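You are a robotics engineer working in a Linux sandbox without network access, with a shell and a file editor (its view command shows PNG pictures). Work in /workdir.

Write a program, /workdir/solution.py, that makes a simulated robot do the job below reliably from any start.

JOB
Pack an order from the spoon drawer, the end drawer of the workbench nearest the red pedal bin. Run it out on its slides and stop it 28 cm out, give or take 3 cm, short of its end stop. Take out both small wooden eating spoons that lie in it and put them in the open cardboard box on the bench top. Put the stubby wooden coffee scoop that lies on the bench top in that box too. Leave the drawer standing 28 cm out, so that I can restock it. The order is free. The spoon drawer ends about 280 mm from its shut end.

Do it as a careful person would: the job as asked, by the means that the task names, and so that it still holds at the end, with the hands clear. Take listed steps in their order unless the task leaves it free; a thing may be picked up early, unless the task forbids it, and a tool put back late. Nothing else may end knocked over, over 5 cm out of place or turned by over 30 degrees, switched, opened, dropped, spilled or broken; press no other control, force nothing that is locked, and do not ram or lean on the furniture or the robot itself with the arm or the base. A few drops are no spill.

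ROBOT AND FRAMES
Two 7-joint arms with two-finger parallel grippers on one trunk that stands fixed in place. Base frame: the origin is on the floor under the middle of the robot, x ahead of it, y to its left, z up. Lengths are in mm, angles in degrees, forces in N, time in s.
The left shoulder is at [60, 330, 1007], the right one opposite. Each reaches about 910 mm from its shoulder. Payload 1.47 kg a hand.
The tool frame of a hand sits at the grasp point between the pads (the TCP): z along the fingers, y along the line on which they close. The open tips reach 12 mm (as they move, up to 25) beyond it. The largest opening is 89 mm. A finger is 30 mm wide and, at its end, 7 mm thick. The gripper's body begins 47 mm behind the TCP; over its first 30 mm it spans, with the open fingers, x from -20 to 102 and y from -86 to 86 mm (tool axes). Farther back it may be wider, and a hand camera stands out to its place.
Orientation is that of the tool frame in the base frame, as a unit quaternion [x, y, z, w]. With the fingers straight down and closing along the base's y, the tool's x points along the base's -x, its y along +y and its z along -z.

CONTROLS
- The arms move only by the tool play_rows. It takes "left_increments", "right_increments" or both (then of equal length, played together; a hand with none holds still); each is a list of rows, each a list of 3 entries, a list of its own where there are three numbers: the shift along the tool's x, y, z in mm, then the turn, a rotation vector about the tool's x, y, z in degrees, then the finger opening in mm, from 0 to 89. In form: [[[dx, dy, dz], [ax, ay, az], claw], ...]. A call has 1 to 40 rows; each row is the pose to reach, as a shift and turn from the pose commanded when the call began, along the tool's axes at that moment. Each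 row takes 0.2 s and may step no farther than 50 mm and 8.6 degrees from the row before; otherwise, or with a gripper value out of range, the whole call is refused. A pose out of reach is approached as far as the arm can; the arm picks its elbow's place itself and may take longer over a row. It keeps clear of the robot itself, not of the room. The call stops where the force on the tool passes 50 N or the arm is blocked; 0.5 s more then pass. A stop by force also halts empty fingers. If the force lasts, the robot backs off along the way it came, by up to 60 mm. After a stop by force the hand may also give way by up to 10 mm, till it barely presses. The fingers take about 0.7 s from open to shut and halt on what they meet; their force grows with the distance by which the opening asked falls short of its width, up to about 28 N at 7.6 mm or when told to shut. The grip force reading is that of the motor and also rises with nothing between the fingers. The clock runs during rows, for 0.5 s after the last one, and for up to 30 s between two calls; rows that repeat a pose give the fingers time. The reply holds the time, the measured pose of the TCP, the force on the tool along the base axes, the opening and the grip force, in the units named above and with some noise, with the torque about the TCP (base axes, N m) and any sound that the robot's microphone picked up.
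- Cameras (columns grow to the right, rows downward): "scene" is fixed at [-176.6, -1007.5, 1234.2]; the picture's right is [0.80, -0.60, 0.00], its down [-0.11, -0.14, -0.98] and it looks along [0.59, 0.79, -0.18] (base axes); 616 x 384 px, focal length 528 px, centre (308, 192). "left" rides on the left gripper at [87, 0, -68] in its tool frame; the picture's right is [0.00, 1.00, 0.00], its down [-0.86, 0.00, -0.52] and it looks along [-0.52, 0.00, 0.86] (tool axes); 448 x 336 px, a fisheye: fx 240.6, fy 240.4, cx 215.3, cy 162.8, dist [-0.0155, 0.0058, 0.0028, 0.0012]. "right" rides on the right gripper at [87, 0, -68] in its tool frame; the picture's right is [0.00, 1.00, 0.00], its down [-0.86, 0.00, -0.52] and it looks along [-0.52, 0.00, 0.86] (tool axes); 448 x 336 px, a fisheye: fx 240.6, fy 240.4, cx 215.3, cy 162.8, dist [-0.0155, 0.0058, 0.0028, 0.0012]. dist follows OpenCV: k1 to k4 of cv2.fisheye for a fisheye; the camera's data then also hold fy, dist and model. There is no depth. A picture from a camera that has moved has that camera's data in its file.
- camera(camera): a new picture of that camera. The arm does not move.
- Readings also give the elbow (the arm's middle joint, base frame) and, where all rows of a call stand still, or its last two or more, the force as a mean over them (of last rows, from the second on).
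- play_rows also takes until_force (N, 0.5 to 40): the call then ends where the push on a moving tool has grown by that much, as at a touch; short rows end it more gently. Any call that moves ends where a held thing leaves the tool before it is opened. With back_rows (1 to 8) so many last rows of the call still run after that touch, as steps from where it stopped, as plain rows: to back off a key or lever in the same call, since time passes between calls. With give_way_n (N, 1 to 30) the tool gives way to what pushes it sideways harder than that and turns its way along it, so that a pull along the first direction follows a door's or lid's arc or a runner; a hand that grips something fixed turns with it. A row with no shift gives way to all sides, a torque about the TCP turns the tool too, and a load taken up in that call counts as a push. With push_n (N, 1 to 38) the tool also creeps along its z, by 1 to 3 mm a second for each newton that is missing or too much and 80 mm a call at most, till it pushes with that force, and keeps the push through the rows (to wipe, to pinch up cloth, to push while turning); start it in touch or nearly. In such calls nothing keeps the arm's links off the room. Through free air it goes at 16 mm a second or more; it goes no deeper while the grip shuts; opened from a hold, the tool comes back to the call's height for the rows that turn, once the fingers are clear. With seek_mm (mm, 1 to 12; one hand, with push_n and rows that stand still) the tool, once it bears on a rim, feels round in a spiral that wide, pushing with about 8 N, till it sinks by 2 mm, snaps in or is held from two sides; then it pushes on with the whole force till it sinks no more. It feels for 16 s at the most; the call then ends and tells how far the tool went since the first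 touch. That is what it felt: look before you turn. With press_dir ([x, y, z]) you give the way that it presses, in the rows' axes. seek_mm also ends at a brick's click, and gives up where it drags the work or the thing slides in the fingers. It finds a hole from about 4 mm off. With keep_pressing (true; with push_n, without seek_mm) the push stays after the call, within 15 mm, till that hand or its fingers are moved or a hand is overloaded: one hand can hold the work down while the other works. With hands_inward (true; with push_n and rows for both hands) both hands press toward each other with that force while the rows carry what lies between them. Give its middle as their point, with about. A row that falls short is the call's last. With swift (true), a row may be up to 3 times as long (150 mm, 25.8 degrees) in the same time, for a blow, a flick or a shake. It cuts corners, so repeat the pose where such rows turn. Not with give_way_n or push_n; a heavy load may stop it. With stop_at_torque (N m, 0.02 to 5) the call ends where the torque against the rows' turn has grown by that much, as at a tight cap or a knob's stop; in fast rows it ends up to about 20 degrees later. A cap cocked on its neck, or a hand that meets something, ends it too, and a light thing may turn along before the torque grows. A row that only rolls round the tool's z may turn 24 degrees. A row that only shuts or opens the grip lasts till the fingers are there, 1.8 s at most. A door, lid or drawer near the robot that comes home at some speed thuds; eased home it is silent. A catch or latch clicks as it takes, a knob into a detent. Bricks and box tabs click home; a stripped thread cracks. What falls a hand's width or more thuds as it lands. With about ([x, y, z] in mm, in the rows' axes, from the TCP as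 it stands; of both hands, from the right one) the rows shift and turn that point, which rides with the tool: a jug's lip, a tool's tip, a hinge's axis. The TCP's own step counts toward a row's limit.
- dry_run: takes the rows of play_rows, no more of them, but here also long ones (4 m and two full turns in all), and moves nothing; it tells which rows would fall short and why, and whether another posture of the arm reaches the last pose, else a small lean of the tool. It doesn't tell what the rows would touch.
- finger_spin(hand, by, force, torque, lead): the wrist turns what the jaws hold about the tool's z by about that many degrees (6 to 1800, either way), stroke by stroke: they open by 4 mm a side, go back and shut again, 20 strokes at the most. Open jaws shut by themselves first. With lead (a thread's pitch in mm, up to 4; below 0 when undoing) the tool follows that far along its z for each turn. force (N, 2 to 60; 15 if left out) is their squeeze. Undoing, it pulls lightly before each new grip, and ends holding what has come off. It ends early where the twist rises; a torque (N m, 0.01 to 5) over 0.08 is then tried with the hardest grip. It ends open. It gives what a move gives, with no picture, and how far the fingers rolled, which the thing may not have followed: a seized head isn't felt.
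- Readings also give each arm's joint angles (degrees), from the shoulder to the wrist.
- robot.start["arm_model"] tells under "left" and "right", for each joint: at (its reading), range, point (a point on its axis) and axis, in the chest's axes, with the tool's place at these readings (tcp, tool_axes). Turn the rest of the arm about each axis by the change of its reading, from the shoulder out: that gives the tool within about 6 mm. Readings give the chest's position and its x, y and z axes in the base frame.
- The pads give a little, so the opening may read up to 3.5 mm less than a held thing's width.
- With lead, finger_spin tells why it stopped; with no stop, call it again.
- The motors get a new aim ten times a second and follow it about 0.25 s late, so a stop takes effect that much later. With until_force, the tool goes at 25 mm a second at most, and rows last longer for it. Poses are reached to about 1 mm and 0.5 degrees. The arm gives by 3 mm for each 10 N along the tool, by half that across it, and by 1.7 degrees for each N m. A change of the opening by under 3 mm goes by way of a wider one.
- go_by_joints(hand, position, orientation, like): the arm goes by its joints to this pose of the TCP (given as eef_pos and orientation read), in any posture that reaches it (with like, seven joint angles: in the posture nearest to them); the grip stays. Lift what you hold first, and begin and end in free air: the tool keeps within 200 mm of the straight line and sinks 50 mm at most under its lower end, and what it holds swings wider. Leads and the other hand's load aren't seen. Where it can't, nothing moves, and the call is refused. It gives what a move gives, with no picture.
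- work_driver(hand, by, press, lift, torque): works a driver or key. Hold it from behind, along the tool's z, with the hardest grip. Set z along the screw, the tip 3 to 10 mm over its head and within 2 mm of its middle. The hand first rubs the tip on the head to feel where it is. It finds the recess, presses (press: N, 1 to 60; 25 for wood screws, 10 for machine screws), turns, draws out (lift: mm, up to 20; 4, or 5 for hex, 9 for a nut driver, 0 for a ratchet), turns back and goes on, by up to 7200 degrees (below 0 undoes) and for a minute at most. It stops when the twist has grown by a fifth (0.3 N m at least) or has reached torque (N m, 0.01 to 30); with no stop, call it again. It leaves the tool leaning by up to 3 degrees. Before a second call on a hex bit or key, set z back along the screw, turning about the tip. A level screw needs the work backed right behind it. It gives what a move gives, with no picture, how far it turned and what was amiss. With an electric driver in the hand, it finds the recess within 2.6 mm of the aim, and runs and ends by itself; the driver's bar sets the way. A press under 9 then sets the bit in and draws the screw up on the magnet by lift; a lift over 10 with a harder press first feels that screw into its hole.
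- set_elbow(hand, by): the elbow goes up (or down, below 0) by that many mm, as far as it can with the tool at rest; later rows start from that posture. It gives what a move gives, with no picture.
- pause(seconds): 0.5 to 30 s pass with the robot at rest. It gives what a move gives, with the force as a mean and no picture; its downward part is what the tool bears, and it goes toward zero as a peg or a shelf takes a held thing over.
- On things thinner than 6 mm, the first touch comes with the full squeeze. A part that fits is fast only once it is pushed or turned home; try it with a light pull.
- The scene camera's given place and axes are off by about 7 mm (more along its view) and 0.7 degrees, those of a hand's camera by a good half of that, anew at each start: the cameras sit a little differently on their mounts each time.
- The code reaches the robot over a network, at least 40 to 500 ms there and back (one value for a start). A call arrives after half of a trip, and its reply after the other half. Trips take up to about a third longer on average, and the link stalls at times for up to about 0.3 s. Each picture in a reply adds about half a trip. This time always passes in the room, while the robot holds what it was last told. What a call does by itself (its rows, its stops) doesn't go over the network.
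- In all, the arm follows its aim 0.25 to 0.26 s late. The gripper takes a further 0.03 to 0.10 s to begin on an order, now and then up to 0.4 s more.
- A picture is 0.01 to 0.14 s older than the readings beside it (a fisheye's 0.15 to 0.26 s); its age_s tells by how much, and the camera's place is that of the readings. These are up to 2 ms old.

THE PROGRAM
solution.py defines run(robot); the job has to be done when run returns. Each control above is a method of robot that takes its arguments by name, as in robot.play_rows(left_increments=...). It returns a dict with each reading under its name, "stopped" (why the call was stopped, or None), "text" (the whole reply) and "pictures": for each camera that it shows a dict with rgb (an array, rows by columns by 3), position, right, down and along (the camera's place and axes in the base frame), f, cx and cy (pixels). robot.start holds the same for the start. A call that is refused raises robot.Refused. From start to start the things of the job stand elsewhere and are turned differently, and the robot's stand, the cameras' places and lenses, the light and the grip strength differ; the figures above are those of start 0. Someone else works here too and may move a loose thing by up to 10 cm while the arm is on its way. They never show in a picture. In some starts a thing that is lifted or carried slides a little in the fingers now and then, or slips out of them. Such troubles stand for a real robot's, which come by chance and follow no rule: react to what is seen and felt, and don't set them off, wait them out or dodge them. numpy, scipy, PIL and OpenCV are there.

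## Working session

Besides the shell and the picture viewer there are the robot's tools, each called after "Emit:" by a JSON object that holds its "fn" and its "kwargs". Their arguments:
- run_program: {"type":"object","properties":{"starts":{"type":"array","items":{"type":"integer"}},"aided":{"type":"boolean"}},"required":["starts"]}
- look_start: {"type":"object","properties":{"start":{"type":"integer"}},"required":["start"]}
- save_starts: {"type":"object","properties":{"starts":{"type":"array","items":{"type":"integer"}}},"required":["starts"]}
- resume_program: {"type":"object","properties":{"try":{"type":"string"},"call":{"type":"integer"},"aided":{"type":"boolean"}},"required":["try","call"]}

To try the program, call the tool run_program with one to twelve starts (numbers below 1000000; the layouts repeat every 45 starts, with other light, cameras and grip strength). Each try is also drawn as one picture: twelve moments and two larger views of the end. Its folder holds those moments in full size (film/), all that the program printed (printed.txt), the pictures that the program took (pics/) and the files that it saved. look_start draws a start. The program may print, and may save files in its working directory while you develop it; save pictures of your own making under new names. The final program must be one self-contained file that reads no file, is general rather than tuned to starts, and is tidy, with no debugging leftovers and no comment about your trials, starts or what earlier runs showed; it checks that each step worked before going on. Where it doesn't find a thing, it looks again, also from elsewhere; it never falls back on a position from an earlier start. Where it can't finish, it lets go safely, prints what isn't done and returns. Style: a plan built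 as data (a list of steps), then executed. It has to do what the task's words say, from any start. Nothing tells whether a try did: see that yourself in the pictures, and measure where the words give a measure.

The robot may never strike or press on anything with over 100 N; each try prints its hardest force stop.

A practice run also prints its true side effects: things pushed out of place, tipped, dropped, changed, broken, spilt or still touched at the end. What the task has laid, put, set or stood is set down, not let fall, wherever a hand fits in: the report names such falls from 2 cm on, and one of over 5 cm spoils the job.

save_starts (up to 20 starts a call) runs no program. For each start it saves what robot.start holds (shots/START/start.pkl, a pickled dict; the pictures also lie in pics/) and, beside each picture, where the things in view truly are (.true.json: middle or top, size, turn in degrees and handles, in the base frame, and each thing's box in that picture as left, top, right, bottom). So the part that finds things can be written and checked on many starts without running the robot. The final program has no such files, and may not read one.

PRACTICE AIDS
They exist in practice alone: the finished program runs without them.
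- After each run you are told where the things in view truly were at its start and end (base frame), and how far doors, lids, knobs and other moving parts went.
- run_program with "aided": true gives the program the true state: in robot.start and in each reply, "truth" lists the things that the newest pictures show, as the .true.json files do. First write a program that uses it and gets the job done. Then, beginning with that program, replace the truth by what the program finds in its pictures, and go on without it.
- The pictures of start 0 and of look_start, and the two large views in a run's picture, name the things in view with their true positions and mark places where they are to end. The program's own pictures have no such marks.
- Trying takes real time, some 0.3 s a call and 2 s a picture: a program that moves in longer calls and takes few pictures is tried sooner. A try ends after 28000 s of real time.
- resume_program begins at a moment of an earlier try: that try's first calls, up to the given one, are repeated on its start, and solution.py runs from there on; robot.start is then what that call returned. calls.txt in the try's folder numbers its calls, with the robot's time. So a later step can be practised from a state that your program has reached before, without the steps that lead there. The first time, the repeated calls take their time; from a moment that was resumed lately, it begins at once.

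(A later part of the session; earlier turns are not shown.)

```bash
cd /workdir; cat dev/p/d_hand.py; ls runs | tail -20
```

```text
# --------------------------------------------------------------------------- moving


class Mishap(Exception):
    """One attempt went wrong; a fresh look and another attempt may mend it."""


class Impasse(Mishap):
    """Another attempt would end the same way."""


class Hand:
    def __init__(self, robot, side):
        self.robot, self.side = robot, side
        self.reading = robot.start
        self.opening = OPEN
        self.load = np.zeros((0, 3))
        self.mount_error = None
        self.way_back = []
        self.outward = 1 if side == "left" else -1
        self.rest = shift(300, 480 * self.outward, 1250) @ attitude(0, 0, 0)

    @property
    def pose(self):
        pose = shift(*self.reading[self.side + "_eef_pos"])
        pose[:3, :3] = Rotation.from_quat(self.reading[self.side + "_orientation"]).as_matrix()
        return pose

    @property
    def width(self):
        return self.reading[self.side + "_grip_width"]

    def look(self):
        picture = self.robot.camera(camera=self.side)["pictures"][self.side]
        mount_error = np.zeros(6) if self.mount_error is None else self.mount_error
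        return View(picture, self.pose, self.width, mount_error, self.load)

    def unwind(self):
        """Go by the joints to the resting pose, the wrist in the middle of its range."""
        orientation = Rotation.from_matrix(self.rest[:3, :3]).as_quat()
        try:
            self.reading = self.robot.go_by_joints(hand=self.side, position=self.rest[:3, 3].tolist(),
                                                   orientation=orientation.tolist(), like=[-32, 0, 0, 90, 0, 60, -32])
        except self.robot.Refused as refusal:
            print("   unwind refused", refusal)  # DEBUG
            self.play(self.rest, 40)

    def path(self, start, goal, shares):
        """Poses from start to goal, turning the way round that spares the wrist's stop."""
        paths = [blend(start, goal, np.linspace(0, 1, 25), long_way) for long_way in (False, True)]
        rolls = [np.abs(np.unwrap(posture(self.side, poses).roll, period=360)).max() for poses in paths]
        return blend(start, goal, shares, rolls[0] > max(rolls[1], 185))

    def extent(self, start, goal):
        """Length and turn of the way from start to goal."""
        turns = Rotation.from_matrix(self.path(start, goal, np.linspace(0, 1, 9))[:, :3, :3])
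        return distance(start, goal), 8 * np.degrees((turns[:-1].inv() * turns[1:]).magnitude().max())

    def rows(self, poses):
        rows, before = [], np.zeros(3)
        for step in np.linalg.inv(self.pose) @ poses:
            turn = Rotation.from_matrix(step[:3, :3]).as_rotvec(degrees=True)
            before = min(turn, turn - 360 * unit(turn), key=lambda option: np.linalg.norm(option - before))
            rows.append([step[:3, 3].tolist(), before.tolist(), float(self.opening)])
        return {self.side + "_increments": rows}

    def can_follow(self, poses):
        stops = [self.pose, *poses]
        legs = [self.path(a, b, np.linspace(0, 1, int(self.extent(a, b)[1] / 45) + 2)[1:]) for a, b in zip(stops, stops[1:])]
        try:
            verdict = self.robot.dry_run(**self.rows(np.vstack(legs)[:40]))["text"]
            if "fall short" in verdict: print("   dry", self.side, [len(l) for l in legs], verdict[:230].replace("\n", " "))  # DEBUG
            return "fall short" not in verdict
        except self.robot.Refused:
            return False

    def play(self, goal, step, **options):
        """Go straight to the goal in rows of at most `step` mm; tell why it stopped, if it did."""
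        length, turn = self.extent(self.pose, goal)
        eased = "until_force" not in options
        count = int((1.5 if eased else 1) * max(length / step, turn / 7.5)) + 1
        if count > 38 or turn > 165:
            halfway = self.path(self.pose, goal, np.array([0.5]))[0]
            return self.play(halfway, step, **options) or self.play(goal, step, **options)
        shares = np.minimum(np.arange(1, count + 3) / count, 1)
        poses = self.path(self.pose, goal, shares ** 2 * (3 - 2 * shares) if eased else shares)
        self.reading = self.robot.play_rows(**self.rows(poses), **options)
        return self.reading["stopped"]

    def move(self, goal, step=40, **options):
        stopped = self.play(goal, step, **options)
        if not stopped and distance(self.pose, goal) > 4:
            stopped = self.play(goal, min(step, 10), **options)
        if stopped or distance(self.pose, goal) > 6:
            raise Mishap(f"the {self.side} hand did not arrive ({stopped or 'out of reach'})")

    def creep(self, goal):
        """Move among things: slowly, and no farther than to a light touch."""
        self.move(goal, 20, until_force=6)

    def lower(self, goal):
        """Come down to a pose near things: briskly at first, then creeping."""
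        if self.pose[2, 3] > goal[2, 3] + 60:
            self.move(shift(z=35) @ goal, 25)
        self.creep(goal)

    def withdraw(self, careful=False):
        """Follow the way back into free air; if careful, a snag on the way is a mishap."""
        while self.way_back:
            stop = self.way_back[0]
            if careful and len(self.way_back) > 1:
                self.creep(stop)
            elif careful:
                self.move(stop, 25)
            elif len(self.way_back) > 1:
                self.play(stop, 20, until_force=15)
            else:
                self.play(stop, 20)
            self.way_back = self.way_back[1:]

    def feel(self, depth, force=2.5, step=2):
        """Sink by at most this depth; tell whether something stopped the hand."""
        return bool(self.play(shift(z=-depth) @ self.pose, step, until_force=force))

    def grip(self, opening):
        self.opening = opening
        self.reading = self.robot.play_rows(**self.rows(np.stack([self.pose] * 4)))

    def release(self, opening):
        self.grip(opening)
        self.load = np.zeros((0, 3))

    def holds(self):
        return len(self.load) > 0 and self.width > 4


def viewpoint(target, range_mm, lean_x, lean_y, yaw):
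    """The tool's pose from which the target shows above the fingertips."""
    sight = np.array([-np.sin(np.radians(20)), 0, np.cos(np.radians(20))])
    return shift(*target) @ attitude(lean_x, lean_y, yaw) @ shift(*(-range_mm * sight - CAMERA))


025_start1
025_start2
025_start3
025_start5
026_start3
027_start46
027_start47
027_start48
027_start50
028_start48
029_start48
030_start47
031_start45
031_start79
031_start80
031_start84
032_start124
032_start125
032_start129
032_start92
```

```bash
cd /workdir; cat dev/p/e_job.py
```

```text
# -------------------------------------------------------------------------- the job

SURVEYS = [([740, 60, BENCH_TOP], 500, 38, -5, 0), ([720, 260, BENCH_TOP], 450, 32, 0, 0),
           ([700, -120, BENCH_TOP], 480, 40, -25, -25)]
DRAWER_VIEWS = [((-120, 0), 340, 32), ((-10, 60), 300, 46), ((-10, -60), 300, 46), ((-130, 0), 300, 15)]
BENCH_AREA, BOX_AREA = (15, 330, -560, BENCH_CORNER - 20), (60, 400, -520, 220)
ORDER = {SPOON: 2, SCOOP: 1}


def utensil_pattern(kind, mix):
    return Pattern(kind.outline, mix, least_score=0.78 if mix is ON_PALE else 0.68)


def distinct(matches, apart=30):
    """The poses of the matches, without those that repeat a better one."""
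    poses = []
    for _, pose in sorted(matches, key=lambda match: -match[0]):
        if all(offset(pose, other) > apart for other in poses):
            poses.append(pose)
    return poses


def offset(a, b):
    """How far apart two poses of a thing are, its turn counted at 60 mm from the middle."""
    return distance(a, b) + 60 * np.linalg.norm(a[:3, 0] - b[:3, 0])


class Job:
    def __init__(self, robot):
        self.site = Site()
        self.hands = {side: Hand(robot, side) for side in SHOULDERS}
        self.left = self.hands["left"]
        self.worker = None
        self.carried = None
        self.unseen = None
        self.slipped = False
        self.box_shift = np.eye(4)
        self.last_in_drawer = {SPOON: True, SCOOP: False}

    # Getting about

    def call_up(self, hand):
        """One hand works at a time; the other waits at rest."""
        if self.worker not in (None, hand):
            self.rest(self.worker)
        self.worker = hand

    def rest(self, hand):
        hand.withdraw()
        if hand.pose[2, 3] < CARRY_HEIGHT + 40:
            hand.play(shift(-30, 0, CARRY_HEIGHT + 60 - hand.pose[2, 3]) @ hand.pose, 40)
        hand.unwind()

    def route(self, hand, goal):
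        """The lowest clear way to the goal."""
        start, cloud = hand.pose, np.vstack([hand_cloud(hand.opening), hand.load])
        back = unit((SHOULDERS[hand.side] - goal[:3, 3]) * [1, 1, 0])
        for height in (0, CARRY_HEIGHT, CARRY_HEIGHT + 60):
            rise, fall = height - start[2, 3], height - goal[2, 3]
            stops = [start, *[shift(z=rise) @ start] * int(rise > 5),
                     *[shift(*back * min(fall, 60) + Z * fall) @ goal] * int(fall > 5), goal]
            poses = np.vstack([hand.path(a, b, np.linspace(0, 1, 20)) for a, b in zip(stops, stops[1:])])
            gaps = clearance(poses, cloud, self.site.furniture())
            if gaps.min() >= min(30, gaps[0] - 2, gaps[-1] - 2):
                break
        return stops[1:]

    def travel(self, hand, goal):
        self.call_up(hand)
        if not len(hand.load) and not hand.can_follow(self.route(hand, goal)):
            self.rest(hand)
        for stop in self.route(hand, goal)[:-1]:
            if hand.play(stop, 40):
                raise Mishap(hand.reading["stopped"])
        hand.move(goal)

    def convey(self, hand, move):
        """Turn the load over the place it came from; keep it over the drawer and the bench after that."""
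        entry, bench = move.berth.entry, self.site.bench
        if move.bay is BOX_BAY:
            origin = hand.pose if on_bench(move.item) else self.site.frame(TRAY_BAY)
            turned = shift(*origin[:2, 3], max(CARRY_HEIGHT, entry[2, 3] + 15)) @ attitude(*angles(entry))
            (x, y, _), (to_x, to_y, _) = apply(np.linalg.inv(bench), np.array([turned[:3, 3], entry[:3, 3]]))
            stops = [turned]
            if x < 0 and np.interp(30, [x, to_x], [y, to_y]) < -140:
                stops.append(shift(*(bench @ [30, -120, 0, 1])[:2], turned[2, 3]) @ attitude(*angles(entry)))
            for stop in stops:
                if arm_allows(hand.side, stop, []):
                    self.travel(hand, stop)
        self.travel(hand, entry)

    def look_from(self, hand, pose):
        hand.opening = OPEN
        self.travel(hand, pose)
        return hand.look()

    # Looking

    def find_bench(self):
        """Find the corner of the bench by the red bin, and learn how the left camera sits."""
        for hand in self.hands.values():
            hand.unwind()
        for survey in SURVEYS:
            view = self.look_from(self.left, viewpoint(*survey))
            corners = locate(view, BENCH_PATTERN, shift(z=BENCH_TOP), (480, 770, -220, 170), count=4, least_seen=0.7)
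            corners = [pose for _, pose in corners if shows_red_bin(view, pose)]
            if corners:
                break
        else:
            raise Mishap("the end of the bench by the red bin was not found")
        views = self.calibrate(self.left, corners[0] @ shift(130, 130), [view])
        fits = [np.r_[pose[:2, 3], angles(pose @ spin(X, 180))[2]] for view in views
                for _, pose in locate(view, BENCH_PATTERN, corners[0], (-25, 25, -25, 25), count=1, least_seen=0.5)]
        if len(fits) < 2:
            raise Mishap("the views of the bench do not agree")
        x, y, yaw = np.median(fits, 0)
        self.site.bench = shift(x, y, BENCH_TOP) @ spin(Z, yaw)

    def calibrate(self, hand, spot, views):
        for lean, yaw in ((25, -75), (40, 0), (25, 75)):
            views.append(self.look_from(hand, viewpoint(spot[:3, 3], 330, lean, 0, yaw)))
        hand.mount_error = calibrate(views, apply(spot, raster((-120, 200, -230, 170), 0, 1.5)))
        return views

    def calibrate_right(self):
        hand, box = self.hands["right"], np.linalg.inv(self.site.bench) @ self.site.box
        spot = self.site.bench @ shift(130, box[1, 3] - 280)
        self.calibrate(hand, spot, [self.look_from(hand, viewpoint(spot[:3, 3] + 50 * X, 480, 35, 0, 0))])

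    def spot_box(self, view, frame, area, least_seen):
        """Update the place of the box from this view; tell whether it was seen."""
        for _, box in locate(view, BOX_PATTERN, frame, area, least_seen=least_seen):
            known = box if self.site.box is None else self.site.box
            self.site.box = box if box[:3, 0] @ known[:3, 0] > 0 else box @ spin(Z, 180)
            return True
        return False

    def find_box(self):
        if not any(self.spot_box(self.look_from(self.left, viewpoint(*survey)), self.site.bench, BOX_AREA, 0.9)
                   for survey in SURVEYS):
            raise Mishap("the box was not found")

    def drawer_view(self, spot, range_mm, lean):
        target = self.site.bench @ shift(*spot, DRAWER_FLOOR)
        return self.look_from(self.left, viewpoint(target[:3, 3], range_mm, lean, 0, 0))

    def spot_drawer(self, view):
        """Update how far the drawer is out from the top edge of its front; tell whether it was seen."""
        for _, front in locate(view, PANEL_PATTERN, self.site.bench, (-345, -120, -12, 12), least_seen=0.6):
            self.site.out = -(np.linalg.inv(self.site.bench) @ front)[0, 3]
            return True
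        return False

    def search_drawer(self, kind, wanted):
        matches = []
        for place in DRAWER_VIEWS:
            view = self.drawer_view(*place)
            if place is DRAWER_VIEWS[0]:
                self.spot_drawer(view)
            matches += locate(view, utensil_pattern(kind, ON_DARK), self.site.bench @ shift(z=DRAWER_FLOOR),
                              (60 - self.site.out, 160, -170, 170), count=5)
            if len(distinct(match for match in matches if match[0] > 0.84)) >= wanted:
                break
        items = distinct(matches)[:wanted]
        self.site.in_drawer = [entry for entry in self.site.in_drawer if entry[0] is not kind]
        self.site.in_drawer += [(kind, item) for item in items]
        return items

    def search_bench(self, kind, wanted):
        for survey in SURVEYS:
            view = self.look_from(self.left, viewpoint(*survey))
            self.spot_box(view, self.site.bench, BOX_AREA, 0.9)
            items = distinct(locate(view, utensil_pattern(kind, ON_PALE), self.site.bench, BENCH_AREA, count=8))
            items = [item for item in items if not self.site.hides(view, item)]
            if items:
                return items[:wanted]
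        return []

    def search_box(self, kind, wanted, least_score=0.8):
        """The things of this kind that show in the box, by the better of two views."""
        hand, found = self.worker, []
        for lean in (28, 40):
            aside = np.clip((self.site.box[1, 3] - SHOULDERS[hand.side][1]) / 15, -25, 25)
            view = self.look_from(hand, viewpoint(self.site.box[:3, 3], 320, lean, aside, aside))
            if not self.spot_box(view, self.site.box, (-130, 130, -130, 130), 0.7):
                self.find_box()
            matches = locate(view, Pattern(kind.outline, ON_DARK, least_score=least_score), self.site.box @ shift(z=BOX_FLOOR),
                             (-85, 85, -50, 50), count=5)
            print("   box", kind.name, [round(m[0], 2) for m in matches])  # DEBUG
            found = max(found, distinct(matches, apart=12), key=len)
            if len(found) >= wanted:
                break
        return found[:wanted]

    def confirm(self, hand, move):
        """Look at the thing from close by; return the shift that corrects the move."""
        mix = ON_PALE if on_bench(move.item) else ON_DARK
        view = hand.look()
        if view.share_seen(apply(move.item, move.kind.points)) < 0.5:
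            return np.eye(4)
        matches = locate(view, utensil_pattern(move.kind, mix), move.item, (-20, 20, -20, 20), least_seen=0.5)
        print("   close", [(round(s, 2), round(offset(p, move.item), 1)) for s, p in matches])  # DEBUG
        for _, item in matches:
            if offset(item, move.item) < 16:
                return item @ np.linalg.inv(move.item)
        missed_before, self.unseen = self.unseen, move.item
        if missed_before is None or offset(missed_before, move.item) > 8:
            raise Mishap(f"the {move.kind.name} is not where it was seen")
        return np.eye(4)

    # The drawer

    def find_handle(self):
        handle, hand = self.site.bench @ HANDLE, self.left
        self.travel(hand, handle @ shift(-200, 60, 300) @ attitude(40, 0, -45))
        for aside in (0, 40, -40):
            view = self.look_from(hand, handle @ shift(-70, aside, 110) @ attitude(40, 0, -90))
            for _, seen in locate(view, HANDLE_PATTERN, handle, (-25, 25, -25, 25), least_seen=0.7):
                self.site.bench = shift(*(seen - handle)[:3, 3]) @ self.site.bench
                return
        raise Mishap("the handle of the spoon drawer was not found")

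    def slide_drawer(self, out):
        hand, site = self.left, self.site

        def at_handle(x, z, lean=45, yaw=-90):
            return site.bench @ shift(-site.out) @ HANDLE @ shift(x, 0, z) @ attitude(lean, 0, yaw)

        def exit_way():
            return [at_handle(-35, 35), at_handle(-15, 205, 30, -45) if site.out > 150 else at_handle(-70, 110, 40)]

        hand.opening = 30
        self.travel(hand, exit_way()[1])
        hand.way_back = exit_way()
        hand.move(exit_way()[0], 25)
        hand.creep(at_handle(-7, 7))
        hand.grip(5)
        try:
            if not 7 < hand.width < 15:
                raise Mishap("the fingers missed the drawer's handle")
            start = hand.pose
            stopped = hand.play(shift(*(site.out - out) * site.bench[:3, 0]) @ start, 12)
            site.out -= (hand.pose - start)[:3, 3] @ site.bench[:3, 0]
            print("   slid", round(site.out, 1), stopped, hand.reading["left_ft_force"], np.round(angles(hand.pose)))  # DEBUG
            hand.way_back = exit_way()
            if stopped:
                raise Mishap(f"the drawer did not run freely ({stopped})")
        finally:
            hand.grip(30)
        hand.withdraw()
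        site.in_drawer = []

    def measure_drawer(self):
        return any(self.spot_drawer(self.drawer_view(*DRAWER_VIEWS[index])) for index in (0, 3))

    def set_drawer(self, out):
        if self.site.out > 150:
            self.measure_drawer()
        if abs(self.site.out - out) > 10:
            self.slide_drawer(out)
            if not self.measure_drawer():
                raise Mishap("the front of the drawer is not to be seen")
        print(f"The drawer stands {self.site.out:.0f} mm out.")
        if abs(self.site.out - out) > 10:
            raise Mishap("the drawer does not stand where it should")

    # The box

    def slide_box(self, goal):
        """Slide the box over the bench, holding it by its rim."""
        for grip in self.site.rim_grips(goal)[:8]:
            hand, above = self.hands[grip.side], shift(z=50) @ grip.pose
            self.call_up(hand)
            if hand.can_follow([*self.route(hand, above), grip.pose, grip.end]):
                break
        else:
            raise Mishap("the rim of the box is out of reach")
        before, hand.opening = self.site.box, RIM_OPENING
        self.travel(hand, above)
        hand.way_back = [above]
        hand.creep(grip.pose)
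        try:
            hand.grip(0)
            print("   rim", hand.width, hand.reading[hand.side + "_ft_force"], hand.reading[hand.side + "_grip_force"])  # DEBUG
            if hand.width > 1:
                hand.play(grip.end, 6, until_force=12)
                print("   slid", hand.reading["stopped"], distance(hand.pose, grip.end), hand.reading[hand.side + "_ft_force"])  # DEBUG
        finally:
            hand.grip(RIM_OPENING)
        hand.way_back = [shift(z=50) @ hand.pose]
        hand.withdraw()
        self.find_box()
        self.box_shift = self.site.box @ np.linalg.inv(before) @ self.box_shift
        print("   box at", np.round((self.site.box - goal)[:2, 3], 1), round(offset(self.site.box, goal)))  # DEBUG
        if offset(self.site.box, goal) > 20:
            raise Mishap("the box did not follow the hand")

    def fetch_box(self, kind):
        """Draw the box nearer if the hands cannot get low enough into it where it stands."""
        if self.site.handy_place(kind, []) is not self.site.box:
            loose = [(other, item) for other in ORDER if other is SCOOP or not self.last_in_drawer[other]
                     for item in self.search_bench(other, 1)]
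            place = self.site.handy_place(kind, loose)
            if place is not self.site.box:
                self.slide_box(place)

    def return_box(self):
        if offset(np.linalg.inv(self.box_shift) @ self.site.box, self.site.box) > 15:
            self.find_box()
            self.slide_box(np.linalg.inv(self.box_shift) @ self.site.box)

    # Handling the things

    def reach_down(self, hand, move, opening):
        """Bring the fingertips to just above their place of work; return the correction made on the way."""
        near, middle, top = move.way
        hand.opening = opening
        self.travel(hand, top)
        hand.way_back = [top]
        hand.lower(middle)
        correction = self.confirm(hand, move)
        hand.way_back = [middle, top]
        hand.creep(correction @ near)
        hand.way_back = [correction @ near, middle, top]
        hand.creep(shift(z=3) @ correction @ move.pose)
        return correction

    def nudge(self, hand, move):
        """Feel down behind the thing and push it along at that height."""
        correction = self.reach_down(hand, move, 0)
        hand.feel(move.height + 7, force=1.5)
        height = lowest(hand.pose, hand_cloud(0)) - move.item[2, 3]
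        print("   touch", round(height, 1), move.height, hand.reading[hand.side + "_ft_force"])  # DEBUG
        if height < 3:
            hand.move(shift(z=1.5) @ hand.pose)
        start = hand.pose
        hand.way_back.insert(0, shift(z=3) @ correction @ move.pose)
        stopped = hand.play(shift(*(correction @ (move.end - move.pose))[:3, 3]) @ start, 5, until_force=5)
        print("   nudged", stopped, round(distance(hand.pose, start)))  # DEBUG
        if not stopped:
            hand.way_back = [correction @ move.exit_way[0], *move.exit_way[1:]]
        hand.withdraw()

    def carry(self, hand, move):
        self.reach_down(hand, move, move.grasp.opening)
        touched = hand.feel(10)
        print("   floor", touched, round(hand.pose[2, 3] - move.pose[2, 3], 1))  # DEBUG
        if hand.pose[2, 3] > move.pose[2, 3] + 1.5:
            raise Mishap(f"a finger landed on the {move.kind.name}")
        if touched:
            hand.move(shift(z=1.2) @ hand.pose)
        self.carried = SimpleNamespace(pose=hand.pose, way=list(hand.way_back), opening=move.grasp.opening)
        hand.grip(0)
        print("   width", hand.width, round(move.grasp.width, 1))  # DEBUG
        if not -5 < hand.width - move.grasp.width < 5:
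            hand.grip(move.grasp.opening)
            raise Mishap(f"the fingers missed the {move.kind.name}")
        hand.load = apply(move.grasp.held, move.kind.cloud)
        self.site.in_drawer = [entry for entry in self.site.in_drawer if entry[1] is not move.item]
        hand.withdraw(careful=True)
        self.convey(hand, move)
        berth = self.aim_at_box(hand, move) if move.bay is BOX_BAY else move.berth
        self.lay_down(hand, move, berth)
        self.last_in_drawer[move.kind] = move.bay is TRAY_BAY
        if move.bay is TRAY_BAY:
            self.site.regrasps += 1
        else:
            self.check_packed(move.kind, berth.lying)

    def aim_at_box(self, hand, move):
        """Check from above the berth that the box is still there; if it has been moved, follow it."""
        berth, view, before = move.berth, hand.look(), self.site.box
        matches = locate(view, replace(BOX_PATTERN, yaws=range(-6, 7, 3), least_score=0.0), before, (-15, 15, -15, 15),
                         count=1, least_seen=0.2)
        print("   entry", [(round(s, 2), np.round((np.linalg.inv(before) @ p)[:2, 3], 1), round(offset(p, before))) for s, p in matches], round(view.share_seen(apply(before, box_outline(apply(np.linalg.inv(before), view.position[None])[0])[0])), 2))  # DEBUG
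        if any(score > BOX_PATTERN.least_score and offset(box, before) < 20 for score, box in matches):
            return berth
        for survey in ((before[:3, 3], 420, 40, -10 * hand.outward, 0), (before[:3, 3], 420, 40, 0, 60 * hand.outward)):
            self.travel(hand, viewpoint(*survey))
            if self.spot_box(hand.look(), self.site.bench, BOX_AREA, 0.7):
                break
        else:
            raise Mishap("the box is not to be seen")
        print("   box moved", round(offset(self.site.box, before), 1))  # DEBUG
        berth = self.site.berth(move.kind, move.item, move.grasp, BOX_BAY)
        if not np.isfinite(berth.cost):
            raise Mishap("the box has been moved out of this grasp's reach")
        self.travel(hand, berth.entry)
        return berth

    def lay_down(self, hand, move, berth):
        hand.way_back = [berth.entry]
        if move.bay is TRAY_BAY:
            hand.move(shift(z=-170) @ berth.entry, 25)
        touched = hand.feel(hand.pose[2, 3] - berth.pose[2, 3] + 1, force=move.kind.press, step=5)
        short = hand.pose[2, 3] - berth.pose[2, 3]
        print("   laid", touched, round(short, 1), round(berth.fall), hand.width)  # DEBUG
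        if short > 14 + 9 * len(self.site.packed) or berth.fall + short > 44:
            raise Mishap(f"the {move.kind.name} did not come down ({hand.reading['stopped']})")
        hand.release(move.grasp.width + RELEASE)
        hand.withdraw()

    def check_packed(self, kind, lying):
        self.site.packed.append((kind, np.linalg.inv(self.site.box) @ lying))
        found = self.search_box(kind, self.site.count(kind))
        if len(found) == self.site.count(kind):
            self.site.recount(kind, found)
        elif self.search_bench(kind, 1):
            self.site.packed.pop()
            raise Mishap(f"the {kind.name} lies beside the box")
        self.site.regrasps, self.site.failed = 0, []

    def next_move(self, kind, items):
        """The best move that the arm can follow."""
        for move in self.site.moves(kind, items):
            hand = self.hands[move.side]
            self.call_up(hand)
            if hand.mount_error is None:
                self.calibrate_right()
            onward = [*move.way, move.berth.entry, move.berth.pose] if move.action == "carry" else [move.end]
            stops = [*move.way[::-1], move.pose, *onward]
            if hand.can_follow(stops):
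                return move
            if distance(hand.pose, hand.rest) > 10:
                self.rest(hand)
                if hand.can_follow(stops):
                    return move
            print("   cannot follow", move.side, move.action)  # DEBUG
        return None

    def pack(self, kind):
        """Handle things of this kind until the box holds as many as the order names."""
        for _ in range(12):
            if self.site.count(kind) >= ORDER[kind]:
                return
            if self.slipped:
                self.slipped, found = False, self.search_box(kind, self.site.count(kind) + 1)
                if len(found) > self.site.count(kind):
                    print(f"The {kind.name} that slipped has fallen into the box.")
                    self.site.recount(kind, found)
                    continue
            self.fetch_box(kind)
            searches = (self.search_drawer, self.search_bench)[::1 if self.last_in_drawer[kind] else -1]
            wanted = ORDER[kind] - self.site.count(kind)
            items = searches[0](kind, wanted) or searches[1](kind, wanted)
            if not items:
                self.site.recount(kind, self.search_box(kind, ORDER[kind], least_score=0.68))
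                if self.site.count(kind) < ORDER[kind]:
                    raise Impasse(f"a {kind.name} is nowhere to be seen")
                return
            self.last_in_drawer[kind] = not on_bench(items[0])
            move = self.next_move(kind, items)
            print("  ", kind.name, [np.round((np.linalg.inv(self.site.bench) @ i)[:3, 3]) for i in items], move and (move.side, move.action, round(move.cost), np.round(angles(move.pose)), move.action == "carry" and (move.grasp.station, move.bay is BOX_BAY, round(move.berth.fall), np.round(angles(move.berth.pose)))))  # DEBUG
            if move is not None:
                self.site.failed.append(move.pose)
                getattr(self, move.action)(self.hands[move.side], move)
            elif self.site.out < DRAWER_FARTHEST - 6 and not on_bench(items[0]):
                self.slide_drawer(DRAWER_FARTHEST)
            else:
                raise Impasse(f"the hands cannot get at the {kind.name}")
        raise Impasse(f"the {kind.name} cannot be brought to where a hand can take it")

    def recover(self):
        """After a mishap: back into free air, and put what is still held back where it lay."""
        hand = self.worker
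        if hand is None:
            return
        self.slipped = len(hand.load) > 0 and not hand.holds()
        hand.withdraw()
        if hand.holds():
            near, middle, top = self.carried.way
            try:
                self.travel(hand, top)
                hand.way_back = self.carried.way
                hand.lower(middle)
                hand.creep(near)
                hand.play(self.carried.pose, 4, until_force=4)
            except Mishap:
                hand.feel(400, force=4, step=5)
        if len(hand.load):
            hand.release(self.carried.opening)
        self.rest(hand)

    def clear_hands(self):
        if self.worker is not None:
            self.rest(self.worker)


@dataclass
class Step:
    name: str
    action: object
    arguments: tuple = ()
    attempts: int = 3
    vital: bool = False


PLAN = [
    Step("find the end of the bench by the red bin", Job.find_bench, vital=True),
    Step("find the box", Job.find_box, vital=True),
    Step("find the spoon drawer's handle", Job.find_handle, vital=True),
    Step("run the drawer out", Job.set_drawer, (DRAWER_OUT,), vital=True),
    Step("pack both spoons", Job.pack, (SPOON,), attempts=16),
    Step("pack the coffee scoop", Job.pack, (SCOOP,), attempts=10),
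    Step("leave the box where it stood", Job.return_box),
    Step("leave the drawer 28 cm out", Job.set_drawer, (DRAWER_OUT,)),
    Step("take the hands away", Job.clear_hands),
]


def carry_out(job, step):
    """Try a step till it has worked; tell whether it has."""
    for attempt in range(step.attempts):
        try:
            step.action(job, *step.arguments)
            return True
        except Mishap as mishap:
            print(f"{step.name}, attempt {attempt + 1}: {mishap}")
            job.recover()
            if isinstance(mishap, Impasse):
                break
    return False


def run(robot):
    job, left_to_do = Job(robot), list(PLAN)
    for step in PLAN:
        if carry_out(job, step):
            left_to_do.remove(step)
        elif step.vital:
            break
    print("Not done: " + "; ".join(step.name for step in left_to_do) if left_to_do else "The order is packed.")
```

```bash
cd /workdir; sed -n 85,118p dev/p/c_plan.py; cat dev/p/b_vision.py
```

```text
        for part in np.array_split(self.choices, len(self.choices) // 500 + 1):
            x, y, z = np.moveaxis(np.float32(part[:, :3, :3]) @ cloud.T + np.float32(part[:, :3, 3:]), 1, 0)
            ground = np.full_like(z, self.floor + 3)
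            for low, high in self.walls + np.float32([[-7], [7]]):
                over = (low[0] < x) & (x < high[0]) & (low[1] < y) & (y < high[1])
                ground = np.where(over, np.maximum(ground, high[2] - 4), ground)
            poses.append(shift(z=(ground - z).max(1)) @ part)
        poses = np.concatenate(poses)
        return poses[poses[:, 2, 3] < self.floor + 85]

    def berths(self, side, frame, opening):
        """Those of the lowest poses that the arm can take with the bay at this frame."""
        poses = self.lowest_poses(opening)
        return poses[arm_allows(side, frame @ poses, [(frame, self.walls)])]


BOX_BAY = Bay(BOX_FLOOR, BOX_RIM, inside=(123, 53), walls=BOX_BLOCKS, spacing=0.15,
              x=both_signs(0, 25, 50, 75), y=both_signs(0, 8, 16, 26), roll=both_signs(0, 8, 16, 24, 32))
TRAY = shift(-110, 0, DRAWER_FLOOR)
TRAY_BAY = Bay(0, BOX_RIM - DRAWER_FLOOR, inside=(95, 150), spacing=1.0,
               walls=np.vstack([DRAWER_BLOCKS - DRAWER_OUT * X, BENCH_BLOCKS[:3]]) - TRAY[:3, 3],
               x=both_signs(0, 25, 50), y=both_signs(0, 40, 80), roll=[0])


def set_down(kind, grasp, bay, frame, berths, contents, onward):
    """The berth at which the held thing is let go most gently.

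    An end that meets the floor first pivots in the pinch. `onward` is a further cost
    for each of the HEADINGS in which the thing may come to lie.
    """
    in_hand = np.c_[grasp.held[:, :2], grasp.held @ [grasp.station, 0, 0, 1]]
    axis, sideways, pinch = (berths.reshape(-1, 4) @ in_hand).reshape(-1, 4, 3).transpose(2, 0, 1)
    height, rise = np.maximum(pinch[:, 2] - bay.floor, 0), axis[:, 2]
    levers = np.maximum([grasp.station - kind.side[0, 0], kind.bowl - grasp.station], 15)
# --------------------------------------------------------------------------- seeing


class View:
    """A fisheye picture from a hand, with the camera's mounting error taken out."""

    def __init__(self, picture, tool, opening, mount_error, load=()):
        self.rgb = picture["rgb"]
        self.given = (np.asarray(picture["position"], float),
                      np.column_stack([picture[key] for key in ("right", "down", "along")]))
        self.focal = np.array([picture["f"], picture["fy"]])
        self.centre = np.array([picture["cx"], picture["cy"]])
        self.lens = np.r_[np.asarray(picture["dist"])[::-1], 1.0]
        self.correct(mount_error)
        self.free = np.zeros(self.rgb.shape[:2], np.uint8)
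        cv2.circle(self.free, np.int32(self.centre).tolist(), 250, 1, -1)
        blade, links = finger_parts(opening)
        for part in (blade, links[:-1]):
            for mirror in (1, -1):
                corners = np.vstack([part, part * [-1, 1, 1]]) * [1, mirror, 1]
                hull = cv2.convexHull(np.int32(self.project(apply(tool, corners))))
                cv2.fillConvexPoly(self.free, hull, 0)
        if len(load):
            cv2.fillPoly(self.free, [np.int32(self.project(apply(tool, load[:-2])))], 0)
        self.free[-26:] = 0
        self.free = cv2.erode(self.free, np.ones((13, 13)))

    def correct(self, mount_error):
        position, axes = self.given
        self.position = position + axes @ mount_error[:3]
        self.axes = axes @ spin(mount_error[3:], 1.0)[:3, :3]

    def project(self, points):
        local = (points - self.position) @ self.axes
        radius = np.hypot(local[..., 0], local[..., 1]) + 1e-9
        angle = np.minimum(np.arctan2(radius, local[..., 2]), 1.4)
        scale = angle * np.polyval(self.lens, angle ** 2) / radius
        return self.centre + self.focal * local[..., :2] * scale[..., None]

    def on_plane(self, pixels, height):
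        flat = (pixels - self.centre) / self.focal
        angle = bent = np.linalg.norm(flat, axis=-1, keepdims=True)
        for _ in range(4):
            angle = bent / np.polyval(self.lens, angle ** 2)
        rays = np.concatenate([unit(flat) * np.sin(angle), np.cos(angle)], -1) @ self.axes.T
        return self.position + rays * (height - self.position[2]) / rays[..., 2:]

    def sample(self, image, points):
        pixels = self.project(points).astype(np.float32)
        return cv2.remap(image, pixels[..., 0], pixels[..., 1], cv2.INTER_LINEAR)

    def share_seen(self, points):
        return self.sample(self.free, points[None]).mean()

    def tone(self, mix):
        """A mix of the colours' logarithms: its steps do not depend on the light."""
        return cv2.GaussianBlur(np.log(self.rgb.astype(np.float32) + 8) @ np.float32(mix), (0, 0), 0.6)


def raster(area, height, cell):
    x, y = np.meshgrid(np.arange(*area[:2], cell), np.arange(*area[2:], cell), indexing="ij")
    return np.dstack([x, y, np.full(x.shape, float(height))])


@dataclass
class Pattern:
    """An outline to look for. Its normals point to where the tone is higher."""
    outline: object
    mix: tuple
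    spans: tuple = (1.5,)
    cell: float = 2.0
    yaws: range = range(0, 360, 4)
    least_score: float = 0.66


def edges(*lines):
    """A fixed outline of straight lines (start, end, normal)."""
    points = [wire(line[:2], 4.0) for line in lines]
    normals = [np.tile(line[2], (len(row), 1)) for line, row in zip(lines, points)]
    return lambda eye: (np.vstack(points), np.vstack(normals))


def box_outline(eye):
    """Seen from the eye, each side of the box ends at its rim, its flap or its foot."""
    lines = []
    for axis, sideways in ((0, Y * (BOX_PROFILE[0, 1] - 6)), (1, X * (BOX_PROFILE[0, 0] - 6))):
        for normal in (np.eye(3)[axis], -np.eye(3)[axis]):
            corner = BOX_PROFILE[np.argmax((BOX_PROFILE[:, axis] - eye @ normal) / (eye[2] - BOX_PROFILE[:, 2]))]
            middle = normal * corner[axis] + Z * corner[2]
            lines.append((middle - sideways, middle + sideways, normal))
    return edges(*lines)(eye)


BENCH_PATTERN = Pattern(edges(([0, -350, 0], [0, BENCH_CORNER, 0], X), ([0, BENCH_CORNER, 0], [400, BENCH_CORNER, 0], -Y)),
                        mix=(0, 3, 0), spans=(6, 2.5), cell=3.0, yaws=range(-12, 13, 2), least_score=0.35)
HANDLE_PATTERN = Pattern(edges(([-5, -58, 0], [-5, 58, 0], X), ([5, -58, 0], [5, 58, 0], -X),
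                               *[([12, y + side * 5, 0], [30, y + side * 5, 0], -side * Y)
                                 for y in (-67.5, 70.5) for side in (-1, 1)]),
                         mix=(-8, 0, 8), yaws=range(1), least_score=0.4)
PANEL_PATTERN = Pattern(edges(([33, -185, -69], [33, 185, -69], X), ([51, -185, -69], [51, 185, -69], -X),
                              ([35, 190, -69], [49, 190, -69], -Y), ([35, -190, -69], [49, -190, -69], Y)),
                        mix=(8, 0, -3), spans=(2.0,), yaws=range(1), least_score=0.6)
BOX_PATTERN = Pattern(box_outline, mix=(0, 0, 3), spans=(8, 3), cell=3.0, yaws=range(0, 180, 3), least_score=0.55)
ON_DARK, ON_PALE = (22, 0, -10), (32, 0, -26)


def locate(view, pattern, frame, area, count=3, least_seen=1.0):
    """Where the pattern lies within an area of the frame: (score, pose), best first.

    Outline that is hidden counts as missing, but for the share beyond `least_seen`.
    """
    image, cell = view.tone(pattern.mix), pattern.cell
    points, normals = pattern.outline(Z * (BOX_RIM + 1))
    reach = int(np.linalg.norm(points[:, :2], axis=1).max() / cell) + 2
    grid = raster(np.add(area, np.array([-1, 1, -1, 1]) * (reach + 1) * cell), points[:, 2].mean(), cell)
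    flat = cv2.GaussianBlur(view.sample(image, apply(frame, grid)), (0, 0), 0.7)
    slope = np.dstack(np.gradient(flat)) * 4.5 / cell
    free = cv2.erode(view.sample(view.free, apply(frame, grid)), np.ones((3, 3)))
    slope = np.float32(unit(slope) * (np.tanh(np.linalg.norm(slope, axis=2)) * free)[..., None])
    votes = []
    for turn in spin(Z, pattern.yaws):
        kernel = np.zeros((2 * reach + 1, 2 * reach + 1, 2), np.float32)
        rows, columns, _ = np.rint(apply(turn, points) / cell).astype(int).T + reach
        np.add.at(kernel, (rows, columns), apply(turn, normals)[:, :2])
        votes.append(cv2.matchTemplate(slope, kernel, cv2.TM_CCORR))
    best, best_yaw = np.max(votes, 0), np.argmax(votes, 0)

    def placed(guess):
        return frame @ shift(guess[0], guess[1]) @ spin(Z, guess[2])

    def misfit(guess, outline, span):
        sides = apply(placed(guess), np.stack([outline[0] + span * outline[1], outline[0] - span * outline[1]]))
        tones, seen = view.sample(image, sides), view.sample(view.free, sides).min(0)
        return -(np.tanh(tones[0] - tones[1]) * seen).sum() / max(seen.sum(), least_seen * len(seen))

    found = []
    for _ in range(count):
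        row, column = np.unravel_index(best.argmax(), best.shape)
        guess = np.r_[grid[row + reach, column + reach, :2], pattern.yaws[best_yaw[row, column]]]
        best[max(row - 10, 0):row + 11, max(column - 10, 0):column + 11] = -np.inf
        for span in pattern.spans:
            outline = pattern.outline(apply(np.linalg.inv(placed(guess)), view.position[None])[0])
            simplex = guess + np.vstack([np.zeros(3), np.diag([span, span, 1.5])])
            fit = minimize(misfit, guess, (outline, span), "Nelder-Mead",
                           options={"initial_simplex": simplex, "xatol": 0.1, "fatol": 1e-3})
            guess = fit.x
        if -fit.fun >= pattern.least_score:
            found.append((-fit.fun, placed(guess)))
    return sorted(found, key=lambda match: -match[0])


def shows_red_bin(view, bench):
    """Whether the red bin shows beyond the end of a bench at this pose."""
    beyond = view.sample(view.rgb, apply(bench, raster((-200, 300, BENCH_CORNER, 560), 0, 3)))
    red, green, blue = np.moveaxis(beyond, -1, 0)
    return ((red > 1.8 * green) & (red > 1.6 * blue) & (red > 40)).sum() > 200


def matched_pixels(views, grid, reach, half=12):
    """Pixels at which pairs of views show the same patch of the grid's plane."""
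    grains, usable, margin = [], [], half + reach
    for view in views:
        flat = view.sample(view.tone(Z), grid)
        grains.append(np.tanh(12 * (cv2.GaussianBlur(flat, (0, 0), 1) - cv2.GaussianBlur(flat, (0, 0), 5))))
        usable.append(cv2.erode(view.sample(view.free, grid), np.ones((2 * half + 1,) * 2)))
    for a in range(len(views)):
        for b in range(a):
            pairs = []
            for r, c in np.mgrid[margin:grid.shape[0] - margin:12, margin:grid.shape[1] - margin:12].reshape(2, -1).T:
                if not (usable[a][r, c] and usable[b][r, c]):
                    continue
                score = cv2.matchTemplate(grains[b][r - margin:r + margin + 1, c - margin:c + margin + 1],
                                          grains[a][r - half:r + half + 1, c - half:c + half + 1], cv2.TM_CCOEFF_NORMED)
                i, j = np.unravel_index(score.argmax(), score.shape)
                if score[i, j] > 0.7 and 0 < min(i, j) and max(i, j) < 2 * reach:
                    before, at, after = np.c_[score[i - 1:i + 2, j], score[i, j - 1:j + 2]]
                    offset = [i - reach, j - reach] + (before - after) / np.minimum(2 * (before - 2 * at + after), -1e-6)
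                    pairs.append((grid[r, c], grid[r, c] + offset @ [grid[1, 0] - grid[0, 0], grid[0, 1] - grid[0, 0]]))
            if pairs:
                pairs = np.array(pairs)
                yield views[a], views[b], views[a].project(pairs[:, 0]), views[b].project(pairs[:, 1])


def calibrate(views, grid):
    """The camera's mounting error that makes the views agree on the grain of the bench top."""
    def residuals(error, matches, scale):
        for view in views:
            view.correct(error)
        misses = [(b.project(a.on_plane(in_a, BENCH_TOP)) - in_b) / scale for a, b, in_a, in_b in matches]
        misses = np.vstack(misses + [np.zeros((1, 2))])
        robust = misses / np.sqrt(1 + (misses ** 2).sum(1, keepdims=True)) / 2
        return np.r_[robust.ravel(), error[:3] / 2.5, error[3:] / 0.25]

    mount_error = np.zeros(6)
    for reach, scale in ((12, 2.0), (4, 0.5)):
        matches = list(matched_pixels(views, grid, reach))
        mount_error = least_squares(residuals, mount_error, args=(matches, scale)).x
        residuals(mount_error, matches, scale)
    return mount_error
```

```bash
cd /workdir; cut -c1-220 runs/032_start124/printed.txt | head -90; ls runs/032_start124 runs/032_start124/film
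```

```text
 slid 279.8 None [1.9, -4.6, -4.7] [ 45. -0. -90.]
The drawer stands 280 mm out.
 rim 18.1 [-0.1, 0.8, -0.2] 27.7
 slid None 1.1285615111466838 [0.8, 0.2, 2.2]
 box at [63.4 48.2] 80
pack both spoons, attempt 1: the box did not follow the hand
 rim 17.3 [0.4, 1.0, 0.5] 27.7
 slid None 1.2809904156890317 [0.3, 0.4, 0.1]
 box at [0.2 1.6] 3
 spoon [([ 77., -71., -182.]), ([ 69., 59., -182.])] ('right', 'carry', 18, ([ 40., -1., 179.]), (56.5, False, 0, ([ -6., 10., -60.])))
 close [(0.91, 4.3), (0.91, 4.0)]
pack both spoons, attempt 2: the right hand did not arrive (stopped in row 5 (right hand): TOUCH)
 spoon [([ 70., 59., -182.]), ([ 78., -71., -182.])] ('left', 'carry', 26, ([60., 6., 2.]), (56.5, False, 0, ([ -0., -36., -90.])))
 close [(0.99, 2.0)]
pack both spoons, attempt 3: the left hand did not arrive (stopped in row 11 (left hand): the arm was blocked (hand on something outside))
 spoon [([ 99., 60., -182.]), ([ 106., -71., -182.])] None
 slid 304.8 None [2.5, 0.3, 2.4] [ 45. -0. -90.]
 spoon [([ 56., -71., -182.]), ([ 45., 59., -182.])] ('left', 'carry', 16, ([54., -1., -1.]), (56.5, False, 1, ([ -6., -10., -120.])))
 close [(0.99, 1.3), (0.99, 1.3)]
pack both spoons, attempt 4: the left hand did not arrive (stopped in row 11 (left hand): the arm was blocked (hand on something outside))
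 spoon [([ 73., 60., -182.]), ([ 82., -71., -182.])] ('left', 'carry', 30, ([ 40., -1., 179.]), (56.5, False, 0, ([ -0., -12., 90.])))
 close [(0.93, 2.6)]
pack both spoons, attempt 5: the left hand did not arrive (stopped in row 6 (left hand): TOUCH)
 spoon [([ 72., 59., -182.]), ([ 80., -71., -182.])] ('left', 'carry', 39, ([ 40., -1., 179.]), (56.5, False, 0, ([ -0., -12., 90.])))
 close [(0.91, 3.3)]
pack both spoons, attempt 6: the left hand did not arrive (stopped in row 6 (left hand): TOUCH)
 spoon [([ 72., 59., -182.]), ([ 80., -71., -182.])] ('left', 'carry', 37, ([60., 6., 3.]), (56.5, False, 0, ([ -0., -36., -90.])))
 close [(0.98, 2.4)]
pack both spoons, attempt 7: the left hand did not arrive (stopped in row 11 (left hand): the arm was blocked (hand on something outside))
 spoon [([ 102., 59., -182.]), ([ 109., -71., -182.])] None
 slid 305.1 None [2.2, -1.5, -0.3] [ 45. -0. -90.]
 spoon [([ 55., -71., -182.]), ([ 45., 59., -182.])] ('left', 'carry', 18, ([ 40., 6., -179.]), (56.5, False, 0, ([ -6., -10., 60.])))
 close [(0.92, 1.3), (0.92, 1.2)]
 floor True 0.5
 width 39.8 40.6
 laid True 2.3 0 39.8
 spoon [([-109., -4., -182.]), ([ 46., 59., -182.])] ('right', 'carry', 2, ([15., 26., 61.]), (-45.0, True, 6, ([ 13., 23., 126.])))
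 close [(0.98, 1.0)]
 floor True 0.2
 width 15.5 16.9
 entry [(0.79, ([2. , 1.9]), 3)] 0.57
 laid True 23.8 6 0.0
pack both spoons, attempt 8: the spoon did not come down (stopped in row 22 (right hand): the held thing left the tool)
 box spoon [1.0]
The spoon that slipped has fallen into the box.
 spoon [([ 46., 59., -182.])] ('left', 'nudge', -16, ([ 52., 11., -113.]), False)
 close [(0.91, 1.4)]
pack both spoons, attempt 9: the left hand did not arrive (stopped in row 2 (left hand): TOUCH)
 spoon [([ 63., 58., -182.])] ('right', 'nudge', -2, ([55., 33., 67.]), False)
pack both spoons, attempt 10: the right hand did not arrive (stopped in row 3 (right hand): the arm was blocked (hand on something outside))
 spoon [([ 85., 58., -182.])] None
 slid 302.5 None [1.0, 1.4, -3.4] [ 45. -0. -90.]
 spoon [([ 60., 58., -182.])] ('right', 'nudge', 1, ([55., 34., 67.]), False)
 close [(0.99, 2.3)]
pack both spoons, attempt 11: the right hand did not arrive (stopped in row 3 (right hand): the arm was blocked (hand on something outside))
 spoon [([ 80., 58., -182.])] None
 slid 302.8 None [2.7, -1.2, -0.4] [ 45. -0. -90.]
 spoon [([ 60., 58., -182.])] ('right', 'nudge', 8, ([55., 34., 67.]), False)
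pack both spoons, attempt 12: the right hand did not arrive (stopped in row 3 (right hand): the arm was blocked (hand on something outside))
 spoon [([ 82., 59., -182.])] None
 slid 303.4 None [3.4, -1.8, -0.4] [ 45. -0. -90.]
 spoon [([ 60., 59., -182.])] ('right', 'nudge', 1, ([54., 34., 67.]), False)
 close [(0.96, 1.4), (0.87, 23.8)]
pack both spoons, attempt 13: the right hand did not arrive (stopped in row 3 (right hand): the arm was blocked)
 spoon [([ 82., 58., -182.])] None
 slid 303.2 None [2.8, -0.7, 1.3] [ 45. -0. -90.]
 spoon [([ 60., 58., -182.])] ('right', 'nudge', 11, ([55., 33., 66.]), False)
 close [(0.98, 1.5)]
pack both spoons, attempt 14: the right hand did not arrive (stopped in row 3 (right hand): the arm was blocked (hand on something outside))
 spoon [([ 80., 58., -182.])] None
 slid 303.7 None [2.5, -0.8, -0.3] [ 45. -0. -90.]
 spoon [([ 59., 59., -182.])] ('left', 'nudge', 1, ([ 52., -29., -69.]), False)
 close [(0.96, 1.5)]
 touch 10.9 9.0 [0.1, -0.3, 1.0]
 nudged None 70
 spoon [([ 54., 60., -182.])] ('left', 'nudge', -11, ([ 52., 11., -113.]), False)
 close [(0.86, 2.2)]
pack both spoons, attempt 15: the left hand did not arrive (stopped in row 7 (left hand): the arm was blocked (hand on something outside))
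 spoon [([ 69., 59., -182.])] ('right', 'nudge', 41, ([54., 34., 67.]), False)
pack both spoons, attempt 16: the right hand did not arrive (stopped in row 3 (right hand): the arm was blocked (hand on something outside))
 scoop [([174., 225., 0.])] ('left', 'carry', 7, ([ 18., -36., 110.]), (-38, True, 10, ([ 24., -21., 49.])))
 close [(0.89, 8.8)]
 floor True 0.2
 width 19.5 19.1
 entry [(0.72, ([1.6, 7. ]), 7)] 0.67
 laid True 17.1 10 19.2
 box scoop [0.98, 0.82]
 rim 18.5 [0.1, 0.1, 0.9] 28.3
 slid None 0.7529516975696716 [-0.3, -0.1, -0.9]
 box at [0.5 2.2] 3
runs/032_start124:
calls.txt
film
film.png
pics
printed.txt
solution.py

runs/032_start124/film:
00_0s.png
01_33s.png
02_95s.png
03_151s.png
04_213s.png
05_348s.png
06_486s.png
07_755s.png
08_884s.png
09_1036s.png
10_1280s.png
11_1476s.png
```

```bash
cd /workdir; grep -n -i "blocked\|TOUCH" runs/032_start124/calls.txt | cut -c1-260 | head -40; head -5 runs/032_start124/calls.txt | cut -c1-300; cut -c1-220 runs/032_start125/printed.txt | head -70
```

```text
1 3.1 s go_by_joints
2 6.2 s go_by_joints
3 6.4 s dry_run
4 11.2 s play_rows
5 11.4 s camera
 slid 279.8 None [1.9, -4.5, -4.0] [ 45. -1. -90.]
The drawer stands 280 mm out.
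 spoon [([ 89., 20., -182.]), ([ 67., -144., -182.])] ('left', 'nudge', -23, ([ 35., -30., -141.]), False)
 close [(0.97, 1.3), (0.9, 20.0)]
pack both spoons, attempt 1: the left hand did not arrive (stopped in row 2 (left hand): TOUCH)
 dry left [4, 1, 1, 1, 1] left hand would fall short: row 6, 7, 8 (row 6: joint 2, 7 at its end (1 is at the shoulder); short by 48.0 mm and 1.0 degrees; another posture of the arm reaches the last pose)
 spoon [([ 93., 21., -182.]), ([ 72., -143., -182.])] ('left', 'nudge', -24, ([ 40., -35., -171.]), False)
 close [(0.95, 6.6), (0.95, 6.8)]
 touch 7.4 9.0 [0.7, -0.5, 1.2]
 nudged None 69
 spoon [([ 93., 20., -182.]), ([ 72., -121., -182.])] ('left', 'nudge', -19, ([ 49., -21., -84.]), False)
 close [(0.98, 0.5)]
 touch -0.2 0 [0.0, -0.7, 0.8]
 nudged None 68
 spoon [([ 93., 20., -182.]), ([ 79., -77., -182.])] ('right', 'carry', 17, ([ 38., -13., 154.]), (-70.0, True, 16, ([ 25., 1., 163.])))
 close [(0.94, 6.3), (0.94, 6.2)]
 floor True 0.5
 width 0.0 16.8
pack both spoons, attempt 2: the fingers missed the spoon
 spoon [([ 88., 19., -182.]), ([ 76., -71., -182.])] ('right', 'carry', 19, ([ 55., -25., -28.]), (-70.0, True, 11, ([ 33., 7., -35.])))
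 close [(0.98, 4.0)]
pack both spoons, attempt 3: the right hand did not arrive (stopped in row 11 (right hand): the arm was blocked (hand on something outside))
 spoon [([ 120., 20., -182.]), ([ 109., -70., -182.])] ('left', 'nudge', -3, ([ 53., -1., -121.]), False)
 close [(0.92, 4.8), (0.92, 4.7)]
 touch -0.0 0 [-0.2, 1.0, 0.1]
 nudged None 44
 spoon [([ 106., 20., -182.]), ([ 89., -84., -182.])] ('left', 'nudge', 1, ([ 42., -20., -105.]), False)
 close [(0.98, 1.8)]
 touch 5.4 0 [1.0, 0.9, 0.9]
 nudged None 23
 spoon [([ 98., 20., -182.]), ([ 82., -85., -182.])] ('right', 'carry', 10, ([ 39., -11., 165.]), (-57.0, True, 12, ([ 23., 23., 135.])))
 close [(0.94, 4.7)]
 floor True 0.8
 width 16.3 16.9
pack both spoons, attempt 4: the right hand did not arrive (stopped in row 11 (right hand): the held thing left the tool)
 box spoon []
 box spoon []
 spoon [([ -81., -82., -182.]), ([ 98., 21., -182.])] ('right', 'carry', 9, ([ 13., -9., -13.]), (-57.0, True, 7, ([ 22., 14., -32.])))
 close [(0.99, 1.1)]
 floor True -0.7
 width 15.2 16.9
 entry [(0.67, ([-4. , -0.4]), 6)] 0.51
 laid True -0.3 7 0.0
 dry right [1, 2] right hand would fall short: row 1 (row 1: the arm is stretched; short by 7.0 mm and 0.0 degrees; another posture of the arm reaches the last pose)
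 box spoon [1.0]
 spoon [([ 98., 20., -182.])] None
 slid 303.5 None [2.3, -2.3, -0.3] [ 45. 0. -90.]
 spoon [([ 63., 19., -182.])] ('left', 'nudge', -3, ([ 52., -38., -71.]), False)
pack both spoons, attempt 5: the left hand did not arrive (stopped in row 2 (left hand): the arm was blocked)
 spoon [([ 63., 20., -182.])] ('left', 'nudge', 7, ([ 52., -38., -71.]), False)
pack both spoons, attempt 6: the left hand did not arrive (stopped in row 3 (left hand): the arm was blocked (hand on something outside))
 spoon [([ 79., 20., -182.])] None
 slid 304.0 None [1.3, -0.9, 0.5] [ 45. -0. -90.]
 spoon [([ 63., 19., -182.])] ('right', 'nudge', 11, ([54., 23., 63.]), False)
 touch 10.9 9.0 [-0.1, -0.1, 1.0]
 nudged None 69
 spoon [([ 58., 19., -182.])] ('right', 'nudge', -13, ([ 53., 3., 123.]), False)
 close [(0.88, 5.2)]
pack both spoons, attempt 7: the right hand did not arrive (stopped in row 2 (right hand): TOUCH)
 spoon [([ 93., 24., -182.])] None
pack both spoons, attempt 8: the hands cannot get at the spoon
 scoop [([ 88., 129., 0.])] ('left', 'carry', 9, ([ -3., -18., -132.]), (-46, True, 17, ([ 41., -24., -30.])))
 close [(0.88, 3.7)]
 floor True -0.9
 width 0.0 20.0
pack the coffee scoop, attempt 1: the fingers missed the scoop
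 scoop [([ 90., 127., 0.])] ('left', 'carry', 12, ([ 4., -3., 53.]), (-38, False, 0, ([ -0., -0., -60.])))
 close [(0.93, 6.3)]
 floor True -1.4
 width 20.2 19.1
```

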